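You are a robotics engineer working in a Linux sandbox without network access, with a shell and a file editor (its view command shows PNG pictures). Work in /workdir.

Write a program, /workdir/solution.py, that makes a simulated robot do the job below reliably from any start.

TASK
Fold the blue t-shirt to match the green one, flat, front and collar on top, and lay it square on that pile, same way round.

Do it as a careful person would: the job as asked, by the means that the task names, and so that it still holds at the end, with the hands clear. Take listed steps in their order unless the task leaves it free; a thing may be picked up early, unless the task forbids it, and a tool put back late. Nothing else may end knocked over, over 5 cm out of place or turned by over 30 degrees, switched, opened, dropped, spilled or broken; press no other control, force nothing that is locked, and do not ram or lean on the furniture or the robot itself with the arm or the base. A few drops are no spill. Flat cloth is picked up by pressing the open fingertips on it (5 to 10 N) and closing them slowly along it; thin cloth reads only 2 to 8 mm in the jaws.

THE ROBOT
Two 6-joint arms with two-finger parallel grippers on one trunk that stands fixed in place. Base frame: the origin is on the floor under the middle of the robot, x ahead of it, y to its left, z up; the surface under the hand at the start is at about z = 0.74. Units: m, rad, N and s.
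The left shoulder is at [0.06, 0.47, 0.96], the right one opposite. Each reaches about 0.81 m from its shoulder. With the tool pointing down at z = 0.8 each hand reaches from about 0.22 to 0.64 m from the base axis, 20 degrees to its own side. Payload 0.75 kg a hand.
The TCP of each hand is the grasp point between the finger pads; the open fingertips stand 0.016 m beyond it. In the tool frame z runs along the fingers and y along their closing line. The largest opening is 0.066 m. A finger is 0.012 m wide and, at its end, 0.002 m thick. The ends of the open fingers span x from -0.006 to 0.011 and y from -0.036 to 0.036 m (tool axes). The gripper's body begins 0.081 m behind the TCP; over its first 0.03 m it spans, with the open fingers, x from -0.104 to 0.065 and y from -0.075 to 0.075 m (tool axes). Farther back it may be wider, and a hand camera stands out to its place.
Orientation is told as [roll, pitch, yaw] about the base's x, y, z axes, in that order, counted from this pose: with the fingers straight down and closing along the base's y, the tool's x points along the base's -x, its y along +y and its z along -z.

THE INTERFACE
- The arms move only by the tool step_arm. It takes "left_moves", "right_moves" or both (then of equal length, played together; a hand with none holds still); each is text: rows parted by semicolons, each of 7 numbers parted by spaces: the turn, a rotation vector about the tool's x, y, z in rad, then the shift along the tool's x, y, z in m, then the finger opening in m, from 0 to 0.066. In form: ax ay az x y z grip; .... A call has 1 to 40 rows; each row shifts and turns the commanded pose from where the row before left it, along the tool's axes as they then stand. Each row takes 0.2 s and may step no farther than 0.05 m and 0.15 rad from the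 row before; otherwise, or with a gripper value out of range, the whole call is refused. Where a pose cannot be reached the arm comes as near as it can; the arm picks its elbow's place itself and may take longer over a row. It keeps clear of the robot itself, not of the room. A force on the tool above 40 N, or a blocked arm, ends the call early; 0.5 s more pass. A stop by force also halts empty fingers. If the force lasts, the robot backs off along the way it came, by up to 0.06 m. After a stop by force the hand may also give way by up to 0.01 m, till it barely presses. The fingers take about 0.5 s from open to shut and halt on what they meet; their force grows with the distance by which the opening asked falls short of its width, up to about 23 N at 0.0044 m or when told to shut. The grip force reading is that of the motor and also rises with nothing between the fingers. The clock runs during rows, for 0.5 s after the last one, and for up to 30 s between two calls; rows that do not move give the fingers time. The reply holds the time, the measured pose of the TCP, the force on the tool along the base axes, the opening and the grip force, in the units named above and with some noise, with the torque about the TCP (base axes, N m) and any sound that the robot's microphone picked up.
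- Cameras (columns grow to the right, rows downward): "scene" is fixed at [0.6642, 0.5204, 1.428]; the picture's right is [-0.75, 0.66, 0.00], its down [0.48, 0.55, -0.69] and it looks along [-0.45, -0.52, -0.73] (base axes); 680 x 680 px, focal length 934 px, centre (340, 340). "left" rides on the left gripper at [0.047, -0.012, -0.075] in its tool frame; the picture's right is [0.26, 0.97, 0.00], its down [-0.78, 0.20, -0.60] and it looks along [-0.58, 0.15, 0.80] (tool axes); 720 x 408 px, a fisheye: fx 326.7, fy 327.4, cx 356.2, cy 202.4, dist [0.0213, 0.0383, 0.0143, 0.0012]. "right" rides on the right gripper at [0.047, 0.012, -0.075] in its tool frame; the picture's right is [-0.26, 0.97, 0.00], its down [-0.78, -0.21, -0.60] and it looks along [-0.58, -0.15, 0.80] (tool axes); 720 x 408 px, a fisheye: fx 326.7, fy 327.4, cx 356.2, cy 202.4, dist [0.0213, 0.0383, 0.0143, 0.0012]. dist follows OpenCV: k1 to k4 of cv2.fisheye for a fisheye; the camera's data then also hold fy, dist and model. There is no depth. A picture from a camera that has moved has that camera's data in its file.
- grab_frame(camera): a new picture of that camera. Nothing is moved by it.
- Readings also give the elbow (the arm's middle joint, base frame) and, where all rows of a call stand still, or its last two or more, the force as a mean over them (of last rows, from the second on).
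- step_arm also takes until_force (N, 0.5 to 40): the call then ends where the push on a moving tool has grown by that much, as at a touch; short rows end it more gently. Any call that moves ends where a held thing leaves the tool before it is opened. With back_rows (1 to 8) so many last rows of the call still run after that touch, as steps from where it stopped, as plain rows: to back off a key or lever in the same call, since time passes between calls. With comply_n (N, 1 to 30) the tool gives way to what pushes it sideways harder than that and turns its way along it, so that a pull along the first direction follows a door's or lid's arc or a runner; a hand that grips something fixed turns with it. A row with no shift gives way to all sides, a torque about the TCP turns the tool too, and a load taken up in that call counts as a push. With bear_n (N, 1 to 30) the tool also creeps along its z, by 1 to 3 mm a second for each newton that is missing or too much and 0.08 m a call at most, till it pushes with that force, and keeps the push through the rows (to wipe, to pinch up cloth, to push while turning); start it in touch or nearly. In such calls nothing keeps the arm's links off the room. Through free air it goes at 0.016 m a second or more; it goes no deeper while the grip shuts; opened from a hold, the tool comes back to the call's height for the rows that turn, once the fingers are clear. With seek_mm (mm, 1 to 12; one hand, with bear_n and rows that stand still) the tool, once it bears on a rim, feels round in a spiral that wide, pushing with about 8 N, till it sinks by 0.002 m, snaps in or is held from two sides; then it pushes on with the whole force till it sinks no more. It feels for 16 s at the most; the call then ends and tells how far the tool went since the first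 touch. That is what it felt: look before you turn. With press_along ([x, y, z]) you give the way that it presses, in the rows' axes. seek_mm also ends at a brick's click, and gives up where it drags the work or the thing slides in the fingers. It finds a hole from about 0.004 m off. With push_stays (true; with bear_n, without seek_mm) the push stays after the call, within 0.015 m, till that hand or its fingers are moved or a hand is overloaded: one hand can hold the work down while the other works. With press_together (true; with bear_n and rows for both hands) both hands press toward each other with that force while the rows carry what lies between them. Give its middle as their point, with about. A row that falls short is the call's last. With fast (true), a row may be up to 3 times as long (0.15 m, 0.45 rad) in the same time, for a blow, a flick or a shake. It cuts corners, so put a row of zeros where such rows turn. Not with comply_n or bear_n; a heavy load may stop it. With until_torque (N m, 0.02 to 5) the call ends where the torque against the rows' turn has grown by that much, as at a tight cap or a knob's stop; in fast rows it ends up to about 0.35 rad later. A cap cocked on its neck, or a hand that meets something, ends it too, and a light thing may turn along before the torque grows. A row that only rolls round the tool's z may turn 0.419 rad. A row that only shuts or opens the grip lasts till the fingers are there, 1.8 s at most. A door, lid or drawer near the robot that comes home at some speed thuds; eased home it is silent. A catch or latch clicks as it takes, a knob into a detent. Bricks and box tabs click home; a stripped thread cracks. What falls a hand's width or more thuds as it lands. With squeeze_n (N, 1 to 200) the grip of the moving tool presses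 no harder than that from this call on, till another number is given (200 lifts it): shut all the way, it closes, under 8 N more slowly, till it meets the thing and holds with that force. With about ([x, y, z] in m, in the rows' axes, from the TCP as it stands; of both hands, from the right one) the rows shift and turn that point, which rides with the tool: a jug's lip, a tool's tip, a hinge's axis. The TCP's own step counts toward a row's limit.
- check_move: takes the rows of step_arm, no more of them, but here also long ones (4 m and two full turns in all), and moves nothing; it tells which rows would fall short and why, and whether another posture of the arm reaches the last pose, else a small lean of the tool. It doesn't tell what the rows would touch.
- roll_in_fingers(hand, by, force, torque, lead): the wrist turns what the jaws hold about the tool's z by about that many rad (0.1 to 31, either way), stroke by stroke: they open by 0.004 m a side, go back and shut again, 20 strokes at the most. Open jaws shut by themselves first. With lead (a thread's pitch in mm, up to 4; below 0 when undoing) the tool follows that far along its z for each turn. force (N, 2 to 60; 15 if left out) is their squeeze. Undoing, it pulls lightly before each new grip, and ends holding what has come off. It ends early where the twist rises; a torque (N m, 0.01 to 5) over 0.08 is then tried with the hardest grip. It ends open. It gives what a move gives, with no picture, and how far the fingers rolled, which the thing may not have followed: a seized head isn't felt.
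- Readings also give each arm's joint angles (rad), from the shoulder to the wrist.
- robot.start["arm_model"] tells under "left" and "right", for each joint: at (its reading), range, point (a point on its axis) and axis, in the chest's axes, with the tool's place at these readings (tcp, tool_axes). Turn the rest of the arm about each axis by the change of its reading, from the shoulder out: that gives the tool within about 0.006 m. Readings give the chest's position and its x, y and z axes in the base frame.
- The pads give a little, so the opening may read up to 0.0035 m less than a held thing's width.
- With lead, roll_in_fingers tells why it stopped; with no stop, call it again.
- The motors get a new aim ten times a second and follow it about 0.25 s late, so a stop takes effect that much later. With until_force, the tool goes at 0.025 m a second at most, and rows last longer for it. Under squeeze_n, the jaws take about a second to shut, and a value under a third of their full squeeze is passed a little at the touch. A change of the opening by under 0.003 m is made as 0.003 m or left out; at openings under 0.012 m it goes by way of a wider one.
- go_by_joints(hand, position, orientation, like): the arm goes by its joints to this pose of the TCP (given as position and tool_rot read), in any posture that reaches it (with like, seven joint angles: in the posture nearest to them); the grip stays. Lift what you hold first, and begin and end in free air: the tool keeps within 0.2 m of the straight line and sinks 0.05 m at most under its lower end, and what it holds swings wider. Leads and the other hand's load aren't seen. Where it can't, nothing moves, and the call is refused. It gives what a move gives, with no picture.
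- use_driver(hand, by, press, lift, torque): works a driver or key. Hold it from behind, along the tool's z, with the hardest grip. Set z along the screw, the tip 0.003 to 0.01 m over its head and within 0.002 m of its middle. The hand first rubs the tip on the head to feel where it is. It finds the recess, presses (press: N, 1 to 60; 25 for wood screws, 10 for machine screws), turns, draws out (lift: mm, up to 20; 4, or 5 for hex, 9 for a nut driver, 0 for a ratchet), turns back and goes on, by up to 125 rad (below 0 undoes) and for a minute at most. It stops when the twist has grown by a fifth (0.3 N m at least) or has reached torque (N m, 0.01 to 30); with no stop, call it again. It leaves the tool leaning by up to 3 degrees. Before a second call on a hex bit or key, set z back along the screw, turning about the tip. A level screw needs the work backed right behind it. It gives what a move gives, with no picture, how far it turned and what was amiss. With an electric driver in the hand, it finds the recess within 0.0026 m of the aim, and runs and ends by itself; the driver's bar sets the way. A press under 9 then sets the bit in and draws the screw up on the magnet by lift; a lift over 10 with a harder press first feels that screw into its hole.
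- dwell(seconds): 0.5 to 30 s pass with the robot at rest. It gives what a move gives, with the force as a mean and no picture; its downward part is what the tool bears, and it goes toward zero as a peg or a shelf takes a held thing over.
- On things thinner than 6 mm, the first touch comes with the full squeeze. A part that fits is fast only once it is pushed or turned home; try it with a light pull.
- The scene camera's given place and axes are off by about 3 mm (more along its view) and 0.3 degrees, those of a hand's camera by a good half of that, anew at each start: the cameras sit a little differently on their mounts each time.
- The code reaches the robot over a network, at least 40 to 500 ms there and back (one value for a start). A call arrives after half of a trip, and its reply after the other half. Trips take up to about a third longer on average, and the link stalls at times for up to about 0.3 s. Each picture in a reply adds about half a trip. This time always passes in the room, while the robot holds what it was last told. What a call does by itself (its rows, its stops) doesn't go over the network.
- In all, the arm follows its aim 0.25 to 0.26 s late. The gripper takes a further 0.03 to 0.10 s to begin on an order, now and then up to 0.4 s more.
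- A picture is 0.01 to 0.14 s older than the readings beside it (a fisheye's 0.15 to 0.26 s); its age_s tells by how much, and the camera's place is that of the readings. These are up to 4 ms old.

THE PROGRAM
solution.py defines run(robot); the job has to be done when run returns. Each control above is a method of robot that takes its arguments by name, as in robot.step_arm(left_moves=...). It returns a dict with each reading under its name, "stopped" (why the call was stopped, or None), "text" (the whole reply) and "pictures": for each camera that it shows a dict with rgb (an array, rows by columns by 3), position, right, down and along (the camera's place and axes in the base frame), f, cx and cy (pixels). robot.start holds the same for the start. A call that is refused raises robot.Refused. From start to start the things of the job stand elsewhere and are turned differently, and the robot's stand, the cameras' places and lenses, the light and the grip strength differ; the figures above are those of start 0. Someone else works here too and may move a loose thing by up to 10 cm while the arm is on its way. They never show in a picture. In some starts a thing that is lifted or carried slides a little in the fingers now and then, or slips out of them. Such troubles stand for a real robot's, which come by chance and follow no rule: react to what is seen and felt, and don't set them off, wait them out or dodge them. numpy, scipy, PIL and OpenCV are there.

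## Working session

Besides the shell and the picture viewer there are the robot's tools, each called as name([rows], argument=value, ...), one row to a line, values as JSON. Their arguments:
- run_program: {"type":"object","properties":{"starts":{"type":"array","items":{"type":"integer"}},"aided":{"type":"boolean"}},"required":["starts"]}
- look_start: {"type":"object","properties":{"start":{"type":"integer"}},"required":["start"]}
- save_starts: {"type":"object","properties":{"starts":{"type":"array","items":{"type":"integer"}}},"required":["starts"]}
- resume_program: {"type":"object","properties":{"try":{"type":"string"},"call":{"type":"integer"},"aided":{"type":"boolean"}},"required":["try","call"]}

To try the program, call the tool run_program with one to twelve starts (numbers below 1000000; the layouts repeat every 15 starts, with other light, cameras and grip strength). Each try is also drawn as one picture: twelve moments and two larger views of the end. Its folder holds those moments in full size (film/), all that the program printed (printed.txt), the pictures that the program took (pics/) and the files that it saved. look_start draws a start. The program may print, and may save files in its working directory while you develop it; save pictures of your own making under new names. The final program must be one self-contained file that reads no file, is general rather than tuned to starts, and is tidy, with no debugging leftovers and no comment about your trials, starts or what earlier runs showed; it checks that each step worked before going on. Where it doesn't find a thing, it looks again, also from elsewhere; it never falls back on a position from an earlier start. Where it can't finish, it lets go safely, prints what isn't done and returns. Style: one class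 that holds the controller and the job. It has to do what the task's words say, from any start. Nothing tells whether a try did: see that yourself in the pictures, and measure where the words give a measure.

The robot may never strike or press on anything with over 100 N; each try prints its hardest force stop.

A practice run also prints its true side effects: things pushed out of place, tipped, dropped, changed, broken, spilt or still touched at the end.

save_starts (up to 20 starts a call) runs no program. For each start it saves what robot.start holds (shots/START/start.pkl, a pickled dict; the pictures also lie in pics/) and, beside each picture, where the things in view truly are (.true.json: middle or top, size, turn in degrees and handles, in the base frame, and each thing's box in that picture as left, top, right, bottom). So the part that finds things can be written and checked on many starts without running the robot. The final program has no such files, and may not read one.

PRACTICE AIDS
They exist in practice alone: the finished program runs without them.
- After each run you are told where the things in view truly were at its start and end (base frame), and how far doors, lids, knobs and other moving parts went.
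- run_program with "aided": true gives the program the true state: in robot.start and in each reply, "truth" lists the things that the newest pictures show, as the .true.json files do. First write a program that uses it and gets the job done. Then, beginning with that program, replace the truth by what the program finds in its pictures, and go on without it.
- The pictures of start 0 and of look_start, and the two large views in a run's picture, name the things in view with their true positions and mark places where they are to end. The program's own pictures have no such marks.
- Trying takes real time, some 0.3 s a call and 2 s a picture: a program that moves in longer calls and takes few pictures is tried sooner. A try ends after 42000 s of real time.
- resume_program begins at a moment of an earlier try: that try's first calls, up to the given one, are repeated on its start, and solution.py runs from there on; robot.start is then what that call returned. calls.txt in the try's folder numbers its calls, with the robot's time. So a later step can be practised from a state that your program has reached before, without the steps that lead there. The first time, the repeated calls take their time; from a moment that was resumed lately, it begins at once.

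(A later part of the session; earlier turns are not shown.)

View /tmp/a.png

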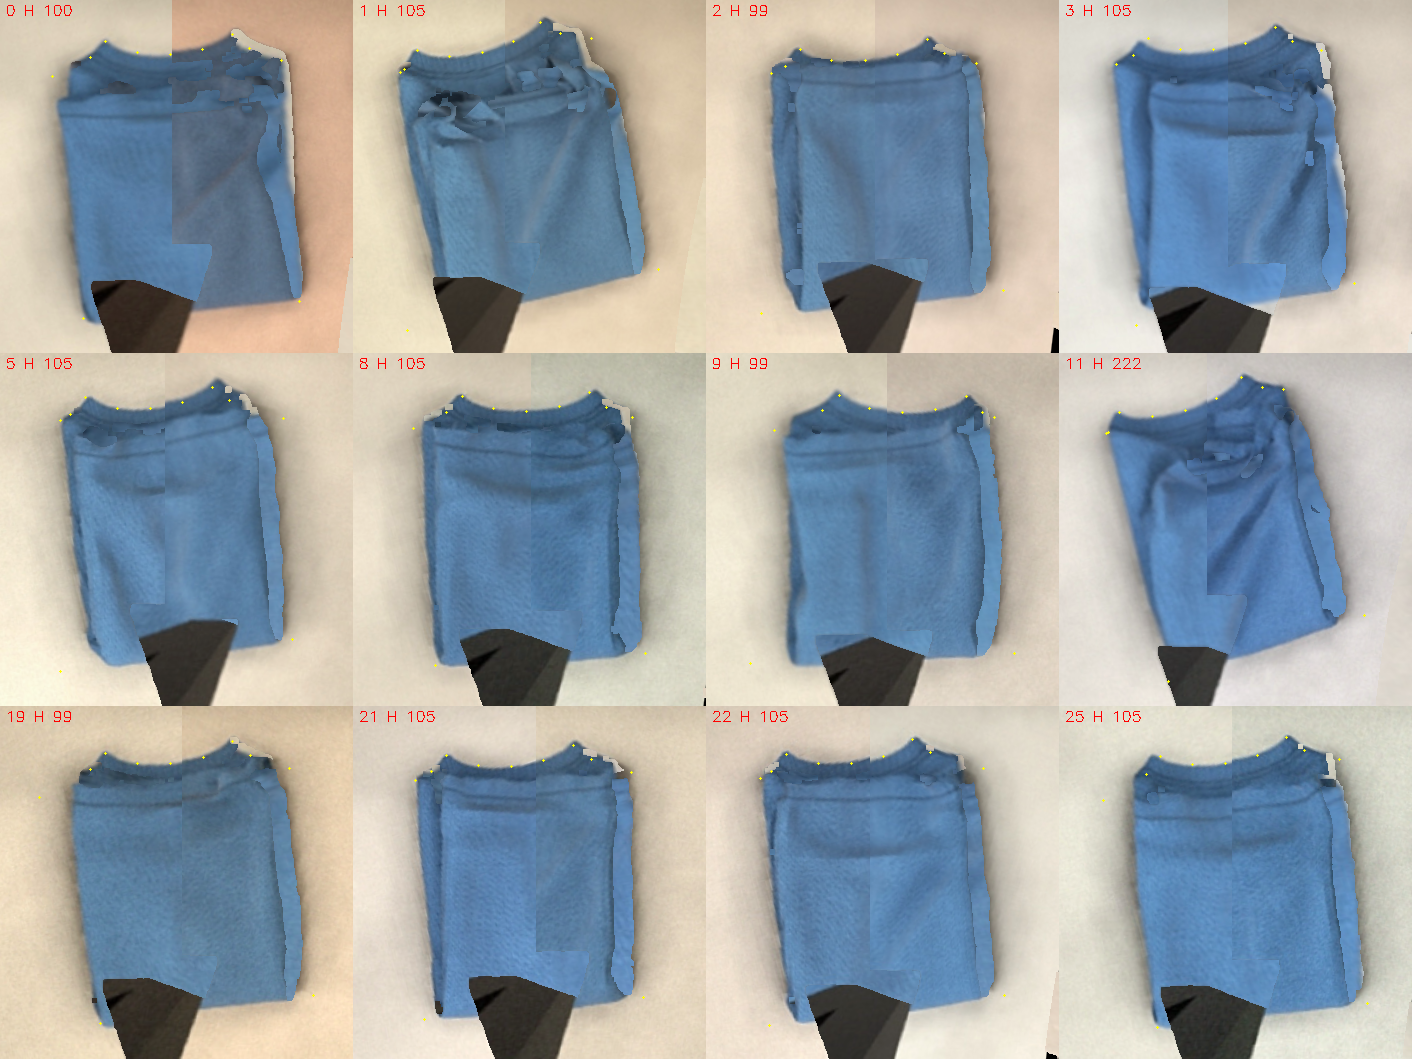

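```bash
cd /workdir; ls; ls dev; wc -l dev/main.py; ls runs | tail -30
```

```text
dev
pics
runs
shots
solution.py
start0
base.py
base2.py
base3.py
base4.py
base5.py
cal.py
cal2.py
cal3.py
col.py
e1.py
e2.py
e3.py
e4.py
e5.py
e6.py
e7.py
ed.py
fake.py
fake2.py
fin.py
geo.py
hemtr.py
hv.py
hv2.py
lg.py
log.pkl
log.txt
main.py
main15.py
mk.sh
ov.py
p1.py
p2.py
plan.py
push.py
replay.py
score.py
sheet.py
show.py
st.py
variants.py
wrap.py
883 dev/main.py
014_start15
014_start16
014_start18
014_start20
014_start22
014_start25
015_start0
015_start1
015_start10
015_start12
015_start13
015_start14
015_start2
015_start3
015_start4
015_start5
015_start6
015_start7
016_start0
016_start1
016_start11
016_start19
016_start2
016_start21
016_start22
016_start25
016_start3
016_start5
016_start8
016_start9
```

```bash
cd /workdir/dev; sed -n 1,420p main.py
```

```text
"""Fold the blue t-shirt like the green one and lay it square on the pile.

The shirt lies flat, back up, with its hem toward the robot. Both hands fold
its sides in and its hem up to the collar, turn the packet half round on the
table, lift it by the fold and lay it down front up. As the pile lies out of
the left hand's reach, it is slid nearer for this and slid back afterwards.

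A frame is [x, y, angle] on the table. In a shirt's frame u runs from the hem
to the collar and v to the left. A shape is a shirt's frame followed, for the
left and the right side, by the u and |v| of the near corner and the |v| of the
crease at the shoulder, or by three NaN where that side lies open.
A pose is [x, y, z, yaw, lean x, lean y, opening] of the fingertips.
"""
import re

import cv2
import numpy as np
from scipy.optimize import least_squares
from scipy.spatial.transform import Rotation
from scipy.stats import qmc

rad = np.radians
KEEP = np.nan

# The robot
SIDE = {"left": 1, "right": -1}
SHOULDER = {hand: np.array([0.06, 0.47 * s, 0.96]) for hand, s in SIDE.items()}
UPPER_ARM, FOREARM, HAND, FINGERTIP, OPEN = 0.3058, 0.300, 0.216, 0.016, 0.066
POINTING_DOWN = np.diag([-1.0, 1.0, -1.0])
GRIPPER_HULL = np.array(
    [(x, y, -0.097) for x in (-0.012, 0.012) for y in (-0.075, 0.075)]
    + [(x, y, z) for x in (-0.104, 0.065) for y in (-0.012, 0.012) for z in (-0.097, -0.127)])
TRUNK_FRONT = 0.190
JOINT_ERROR = rad([1.0, 0.7, 0.7, 3.0, 2.0, 4.0])
SAG = 0.018
FREE = 0.047

# The table and the shirts
TABLE, PILE_TOP = 0.740, 0.782
HIDDEN, OTHER, BLUE, GREEN = range(4)
RIM_ON_PILE = {GREEN: PILE_TOP - 0.016, BLUE: PILE_TOP + 0.010}
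PATTERN = np.array([(0.0, 0.1665), (0.262, 0.1665), (0.247, 0.207), (0.340, 0.259), (0.402, 0.150),
                    (0.437, 0.068), (0.450, 0.054), (0.439, 0.028), (0.436, 0.0)])
HEM_CORNER, CUFF_CORNER = PATTERN[0], PATTERN[3]
LENGTH, SHOULDER_U = 0.450, 0.425
CREASE = {1: slice(3, 6), -1: slice(6, 9)}
LIES_OPEN = [np.nan] * 3
FOLDED = [0.221, 0.0945, 0.0945]

V = dict(first=(-0.013, 0.003), second=(-0.005, -0.004), arc=0.9, hem_bite=0.042, hem_lean=35, roll=1.5, back=0.02, gx=0.283,
         hem_gap=0.043, hem_pitch=-15, splay=15, bite=0.030, inset=0.026, p0=25, pe=15, taut=0.5, op=0.05, cm=0.025, end=0.008, u0=0.013)


def unit(vector):
    return np.asarray(vector, float) / np.linalg.norm(vector)


def wrap(angle):
    return (angle + np.pi) % (2 * np.pi) - np.pi


def heading(angle):
    return np.stack([np.cos(angle), np.sin(angle)], -1)


def bearing(vector):
    return np.arctan2(vector[1], vector[0])


def turned(points, angle):
    points = np.asarray(points, float)
    return points[..., :1] * heading(angle) + points[..., 1:] * heading(angle + np.pi / 2)


def place(frame, points):
    """Points given in a frame, on the table."""
    return frame[..., :2] + turned(points, frame[..., 2])


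def local(frame, points):
    """Points on the table, in a frame."""
    return turned(points - frame[:2], -frame[2])


def outline(shape):
    """The polygon of a shape on the table."""
    halves = []
    for side, (near, near_v, far_v) in zip((1, -1), shape[3:].reshape(2, 3)):
        half = PATTERN
        if not np.isnan(near):
            shoulder = np.interp(far_v, PATTERN[[5, 4], 1], PATTERN[[5, 4], 0])
            half = np.vstack([(near, near_v), (shoulder, far_v), PATTERN[5:]])
        halves.append(half * [1, side])
    return place(shape, np.vstack([halves[0], halves[1][-2::-1]]))


def near_corners(shape):
    """The left and the right corner at the end away from the collar."""
    return outline(shape)[[0, -1]]


def box(shape):
    """The frame in the middle of a folded shape, and its length and width."""
    left, right = shape[3:].reshape(2, 3)
    near = near_corners(shape).mean(0)
    angle = bearing(place(shape, (SHOULDER_U, (left[2] - right[2]) / 2)) - near)
    length = (place(shape, (LENGTH, 0)) - near) @ heading(angle)
    size = np.array([length, (left[1:].sum() + right[1:].sum()) / 2])
    return np.r_[near + length / 2 * heading(angle), angle], size


def carried(shape, start, end):
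    """A shape after the motion that takes one frame to another."""
    return np.r_[place(end, local(start, shape[:2])), shape[2] + end[2] - start[2], shape[3:]]


def distances(polygon, points):
    """Signed distances of points from a polygon's edge."""
    edges = np.roll(polygon, -1, 0) - polygon
    gaps = points[:, None] - polygon
    along = np.clip((gaps * edges).sum(-1) / (edges * edges).sum(-1), 0, 1)
    gaps = gaps - along[..., None] * edges
    lengths = np.hypot(gaps[..., 0], gaps[..., 1])
    rows, nearest = np.arange(len(points)), lengths.argmin(1)
    gaps, edges = gaps[rows, nearest], edges[nearest]
    return lengths[rows, nearest] * np.sign(gaps[:, 1] * edges[:, 0] - gaps[:, 0] * edges[:, 1])


def robust_fit(residuals, count):
    """Parameters, in units of their spread, that make most residuals (in m) small."""
    x = np.zeros(count)
    for scale, loss in ((0.02, "soft_l1"), (0.008, "cauchy"), (0.003, "cauchy")):
        x = least_squares(lambda y: np.r_[residuals(y), 0.008 * y], x, loss=loss, f_scale=scale, max_nfev=12).x
    return x


def pose(xy=(KEEP, KEEP), z=KEEP, yaw=KEEP, lean=(KEEP, KEEP), grip=KEEP):
    """A pose; what is left out stays as it is."""
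    return np.array([xy[0], xy[1], z, yaw, lean[0], lean[1], grip], float)


def leaning(degrees, toward):
    return rad(degrees) * heading(toward)


def tilted(xy, z, yaw, degrees=0.0, grip=KEEP):
    return pose(xy, z, yaw, leaning(degrees, yaw), grip)


def facing(hand, xy, z, angle, tilt=33.0, pitch=0.0, splay=0.0, grip=KEEP):
    """A pose that faces the other hand and closes along the angle, toward which it is pitched."""
    yaw = angle - SIDE[hand] * rad(90 + splay)
    return pose(xy, z, yaw, leaning(tilt, yaw) + leaning(pitch, angle), grip)


def tool_axes(p):
    turn = Rotation.from_rotvec([p[5], -p[4], 0]) * Rotation.from_rotvec([0, 0, p[3]])
    return turn.as_matrix() @ POINTING_DOWN


def pose_at(tip, axes, like):
    """The pose with this tip and these axes that has the turn and the opening of another."""
    lean = np.arccos(np.clip(-axes[2, 2], -1, 1)) * heading(bearing(axes[:2, 2]))
    upright = Rotation.from_rotvec([-lean[1], lean[0], 0]).as_matrix() @ axes
    return pose(tip, tip[2], like[3] + wrap(bearing(-upright[:, 0]) - like[3]), lean, like[6])


def displaced(p, twist):
    return pose_at(p[:3] + twist[3:], Rotation.from_rotvec(twist[:3]).as_matrix() @ tool_axes(p), p)


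def arm_links(hand, p):
    """The wrist from the shoulder, and the directions of upper arm, forearm and hand."""
    lean = np.hypot(p[..., 4], p[..., 5])[..., None] + 1e-9
    fingers = np.concatenate([p[..., 4:6] * np.sin(lean) / lean, -np.cos(lean)], -1)
    wrist = p[..., :3] - HAND * fingers - SHOULDER[hand]
    radius = np.hypot(wrist[..., 0], wrist[..., 1])[..., None]
    span = np.clip(np.hypot(radius, wrist[..., 2:]), 0.1, 0.605)
    links = []
    for sign, a, b in ((1, UPPER_ARM, FOREARM), (-1, FOREARM, UPPER_ARM)):
        rise = np.arctan2(wrist[..., 2:], radius) + sign * np.arccos((a * a + span ** 2 - b * b) / (2 * a * span))
        links.append(np.concatenate([wrist[..., :2] / radius * np.cos(rise), np.sin(rise)], -1))
    return wrist, links[0], links[1], fingers


def strain(hand, p):
    """Above zero where the arm is overstretched, cramped, at its shoulder's stop or straight at the wrist."""
    wrist, upper, fore, fingers = arm_links(hand, p)
    bend = np.arccos(np.clip((fore * fingers).sum(-1), -1, 1))
    return np.maximum.reduce([np.abs(np.linalg.norm(wrist, axis=-1) - 0.383) - 0.203,
                              0.1 * (rad(10) - np.arcsin(upper[..., 2])), 0.1 * (rad(18) - bend)])


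def within_reach(hand, p, slack=0.0):
    """The pose, leaning outward by as much as the arm needs."""
    if strain(hand, p) <= slack:
        return p
    leans = np.array(sorted(np.arange(-30, 70, 0.5), key=abs))
    options = np.tile(p, (len(leans), 1))
    options[:, 4:6] += rad(leans)[:, None] * unit(p[:2] - SHOULDER[hand][:2])
    return options[np.argmin(np.maximum(strain(hand, options), slack))]


def joint_twists(hand, p):
    """The turn and the shift of the fingertips for each radian of each joint."""
    wrist, upper, fore, fingers = arm_links(hand, p)
    across = unit([-wrist[1], wrist[0], 0])
    axes = np.array([(0, 0, 1), across, across, fore, unit(np.cross(fore, fingers)), fingers])
    points = SHOULDER[hand] + np.array([np.zeros(3), np.zeros(3), UPPER_ARM * upper, wrist, wrist, wrist])
    return np.hstack([axes, np.cross(axes, p[:3] - points)])


def clears_trunk(p):
    hull = p[:3] + GRIPPER_HULL @ tool_axes(p).T
    return p[0] > TRUNK_FRONT + 0.04 and ((hull[:, 0] > TRUNK_FRONT) | (hull[:, 2] > 0.85)).all()


def step_row(a, b):
    """The row of step_arm that leads from one pose to another."""
    axes_a, axes_b = tool_axes(a), tool_axes(b)
    shift = b[:3] - FINGERTIP * axes_b[:, 2] - a[:3] + FINGERTIP * axes_a[:, 2]
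    return np.r_[Rotation.from_matrix(axes_a.T @ axes_b).as_rotvec(), axes_a.T @ shift, b[6]]


class ShirtFolder:
    """Drives the two arms by what the hand cameras show, and does the job with them."""

    def __init__(self, robot):
        self.robot = robot
        self.reply = robot.start
        self.joint_errors = {hand: np.zeros(6) for hand in SIDE}
        self.sent = {hand: self.read_pose(hand, pose(yaw=0.0, grip=OPEN)) for hand in SIDE}
        self.aim = dict(self.sent)
        self.rays = {}

    # Moving

    def read_pose(self, hand, like):
        axes = Rotation.from_euler("xyz", self.reply[hand + "_tool_rot"]).as_matrix() @ POINTING_DOWN
        return pose_at(np.array(self.reply[hand + "_position"]) + FINGERTIP * axes[:, 2], axes, like)

    def true_pose(self, hand):
        read = self.read_pose(hand, self.sent[hand])
        return displaced(read, self.joint_errors[hand] @ joint_twists(hand, read))

    def motor_pose(self, hand, wanted):
        """What to ask of the motors so that the fingertips truly come to a pose."""
        wanted = p = within_reach(hand, wanted)
        for _ in range(2):
            p = displaced(wanted, -self.joint_errors[hand] @ joint_twists(hand, p))
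        return within_reach(hand, p, 0.003)

    @staticmethod
    def rows_between(start, end, step):
        """The poses, by hand, of the rows that lead from one set of poses to another."""
        count = max(max(np.linalg.norm((end[h] - start[h])[:3]) / step,
                        np.linalg.norm((end[h] - start[h])[3:6]) / 0.146) for h in start)
        way = [start]
        for part in np.linspace(0, 1, int(count) + 2)[1:]:
            a = way[-1]
            b = {h: within_reach(h, start[h] + (end[h] - start[h]) * part, 0.008) for h in start}
            rows = [step_row(a[h], b[h]) for h in start]
            pieces = max(max(np.linalg.norm(r[:3]) / 0.148, np.linalg.norm(r[3:6]) / 0.049) for r in rows)
            way += [{h: a[h] + (b[h] - a[h]) * f for h in start} for f in np.linspace(0, 1, int(pieces) + 2)[1:]]
        return way[1:]

    def play(self, way):
        """Run rows to these motor poses, passing over a few that fall short. False if the arms were held up."""
        hands, shortfalls = list(way[0]), 0
        while way:
            poses, way = [self.sent] + way[:40], way[40:]
            moves = {hand + "_moves": ";".join(" ".join(f"{value:.5f}" for value in step_row(a[hand], b[hand]))
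                                               for a, b in zip(poses, poses[1:])) for hand in hands}
            self.reply = self.robot.step_arm(**moves)
            self.sent = {**self.sent, **poses[-1]}
            short = re.search(r"hand out of reach.*?row (\d+)", self.reply["text"])
            if not (short or self.reply["stopped"]):
                continue
            here = {hand: self.read_pose(hand, self.sent[hand]) for hand in hands}
            self.sent.update(here)
            shortfalls += 1
            if self.reply["stopped"] or shortfalls > 6:
                self.aim.update({hand: self.true_pose(hand) for hand in hands})
                return False
            way = poses[int(short[1]) + 1:] + way
            way[:1] = self.rows_between(here, way[0], 0.02) if way else []
        return True

    def move(self, *keys, rest=0):
        """Go through keys of (poses by hand, length of a row), then stand still for some rows."""
        hands = [hand for hand in SIDE if any(hand in poses for poses, _ in keys)]
        way = [{hand: self.sent[hand] for hand in hands}]
        for poses, step in keys:
            end = dict(way[-1])
            for hand, p in poses.items():
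                self.aim[hand] = np.where(np.isnan(p), self.aim[hand], p)
                end[hand] = self.motor_pose(hand, self.aim[hand])
            way += self.rows_between(way[-1], end, step)
        return self.play(way[1:] + way[-1:] * rest)

    def set_grip(self, hands, opening):
        for _ in range(2):
            for hand in hands:
                self.aim[hand] = np.r_[self.aim[hand][:6], opening]
            if self.play([{hand: np.r_[self.sent[hand][:6], opening] for hand in hands}]):
                return

    def holds(self, hand):
        return 0.0006 < self.reply[hand + "_opening"] < 0.025

    def lifted(self, z=0.89):
        """The key that takes both hands straight up, clear of the cloth and the pile."""
        return {hand: pose(z=max(self.aim[hand][2], z)) for hand in SIDE}, 0.04

    def parked(self, hand):
        return tilted((0.34, 0.40 * SIDE[hand]), 1.03, -SIDE[hand] * rad(40), grip=OPEN)

    # Seeing

    def look(self, camera):
        """A view: each pixel's label, with the camera's place as the motors tell it."""
        picture = self.robot.grab_frame(camera=camera)["pictures"][camera]
        if camera not in self.rays:
            self.rays[camera] = self.pixel_rays(picture)
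        view = {"camera": camera, "place": np.array(picture["position"], float),
                "axes": np.array([picture["right"], picture["down"], picture["along"]], float).T}
        if camera in SIDE:
            read = self.read_pose(camera, self.sent[camera])
            view["tip"], view["twists"] = read[:3], joint_twists(camera, read)
        image = cv2.GaussianBlur(picture["rgb"], (0, 0), 0.8).astype(np.float32) + 1
        spots, _ = self.on_plane(view, self.rays[camera][::6, ::6].reshape(-1, 3), TABLE)
        colours = image[::6, ::6].reshape(-1, 3)
        on_table = (np.abs(spots[:, 0] - 0.55) < 0.32) & (np.abs(spots[:, 1]) < 0.6)
        colours = colours[on_table] if on_table.sum() > 100 else colours
        pale = colours.min(1)
        image /= np.median(colours[pale >= 0.8 * np.percentile(pale, 98)], axis=0)
        red, green, blue = np.moveaxis(image, -1, 0)
        bright = image.max(-1)
        labels = np.where((bright > 0.42) | ((red > 1.6 * green) & (red > 0.2)), OTHER, HIDDEN).astype(np.uint8)
        labels[(blue > 1.45 * red) & (bright > 0.25)] = BLUE
        labels[(green > 1.18 * red) & (green > 1.2 * blue) & (bright > 0.2)] = GREEN
        printed = ((red > 1.9 * blue) & (green > 1.6 * blue) & (green > 0.45)).astype(np.uint8)
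        labels[cv2.dilate(cv2.erode(printed, np.ones((5, 5))), np.ones((35, 35))) > 0] = HIDDEN
        view["labels"] = cv2.medianBlur(labels, 3)
        return view

    @staticmethod
    def pixel_rays(picture):
        height, width = picture["rgb"].shape[:2]
        columns, rows = np.meshgrid(np.arange(width), np.arange(height))
        flat = np.stack([(columns - picture["cx"]) / picture["f"],
                         (rows - picture["cy"]) / picture.get("fy", picture["f"])], -1)
        if picture.get("model") == "fisheye":
            flat = cv2.fisheye.undistortPoints(flat, np.eye(3), np.array(picture["dist"], float))
        rays = np.dstack([flat, np.ones((height, width))])
        return rays / np.linalg.norm(rays, axis=-1, keepdims=True)

    def on_plane(self, view, rays, z, joint_errors=None):
        """Where a view's rays meet a level plane, and the sine of their slope."""
        origin, axes = view["place"], view["axes"]
        if view["camera"] in SIDE:
            twist = (joint_errors or self.joint_errors)[view["camera"]] @ view["twists"]
            turn = Rotation.from_rotvec(twist[:3]).as_matrix()
            origin, axes = view["tip"] + twist[3:] + turn @ (origin - view["tip"]), turn @ axes
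        rays = rays @ axes.T
        slope = np.maximum(-rays[:, 2], 0.02)
        return origin[:2] + rays[:, :2] * ((origin[2] - z) / slope)[:, None], slope

    def edge_rays(self, view, colour):
        """The rays to the rim of a colour, except where the robot or the print makes that rim."""
        labels = view["labels"]
        patch = cv2.morphologyEx((labels == colour).astype(np.uint8), cv2.MORPH_OPEN, np.ones((5, 5)))
        rim = cv2.morphologyEx(patch, cv2.MORPH_GRADIENT, cv2.getStructuringElement(cv2.MORPH_CROSS, (3, 3)))
        hidden = cv2.morphologyEx((labels == HIDDEN).astype(np.uint8), cv2.MORPH_OPEN, np.ones((5, 5)))
        return self.rays[view["camera"]][(rim > 0) & (cv2.dilate(hidden, np.ones((9, 9))) == 0)]

    def edge_points(self, views, colour, z):
        """The rim of a colour on the table, one point to a small cell."""
        points = [np.zeros((0, 2))]
        for view in views:
            spots, slope = self.on_plane(view, self.edge_rays(view, colour), z)
            spots = spots[slope > 0.6]
            points.append(spots[np.unique(np.round(spots / 0.004), axis=0, return_index=True)[1]])
        return np.vstack(points)

    def search(self, views, colour, z, shape, sweep):
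        """The shape, moved to where it best covers a colour when turned by up to sweep degrees."""
        cell, corner, cells = 0.01, np.array([-0.2, -1.1]), (160, 220)
        votes = np.zeros(cells, np.float32)
        for view in views:
            labels = view["labels"][::3, ::3].ravel()
            spots, slope = self.on_plane(view, self.rays[view["camera"]][::3, ::3].reshape(-1, 3), z)
            index = np.round((spots - corner) / cell).astype(int)
            seen = (labels != HIDDEN) & (slope > 0.4) & ((index >= 0) & (index < cells)).all(1)
            np.add.at(votes, tuple(index[seen].T), np.where(labels[seen] == colour, 1, -1))
        middle = np.r_[outline(shape).mean(0), 0.0]
        matches = []
        for turn in rad(np.arange(-sweep, sweep + 1, 5)):
            polygon = outline(carried(shape, middle, np.array([0.4, 0.4, turn])))
            stamp = cv2.fillPoly(np.zeros((81, 81), np.float32), [np.round(polygon[:, ::-1] / cell).astype(np.int32)], 1)
            scores = cv2.matchTemplate(np.sign(votes), stamp, cv2.TM_CCORR)
            best = np.array(np.unravel_index(scores.argmax(), scores.shape))
            matches.append((scores.max(), *(corner + cell * best + 0.4), turn))
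        return carried(shape, middle, np.array(max(matches)[1:]))

    def measure(self, views, colour, z, guess, sweep, give=0.015):
        """The shape that best fits the rim of a colour, its creases giving a little, and the share that it fits."""
        shape = self.search(views, colour, z, guess, sweep)
        rim = self.edge_points(views, colour, z)
        points = rim[np.abs(distances(outline(shape), rim)) < 0.06]
        if len(points) < 60:
            return shape, 0.0
        middle = np.r_[outline(shape).mean(0), 0.0]

        def varied(x):
            cut = shape + np.r_[0, 0, 0, give * x[3:]]
            return carried(cut, middle, middle + x[:3] * [0.03, 0.03, rad(6)])

        shape = varied(robust_fit(lambda x: distances(outline(varied(x)), points), 9))
        gaps = np.abs(distances(outline(shape), rim))
```

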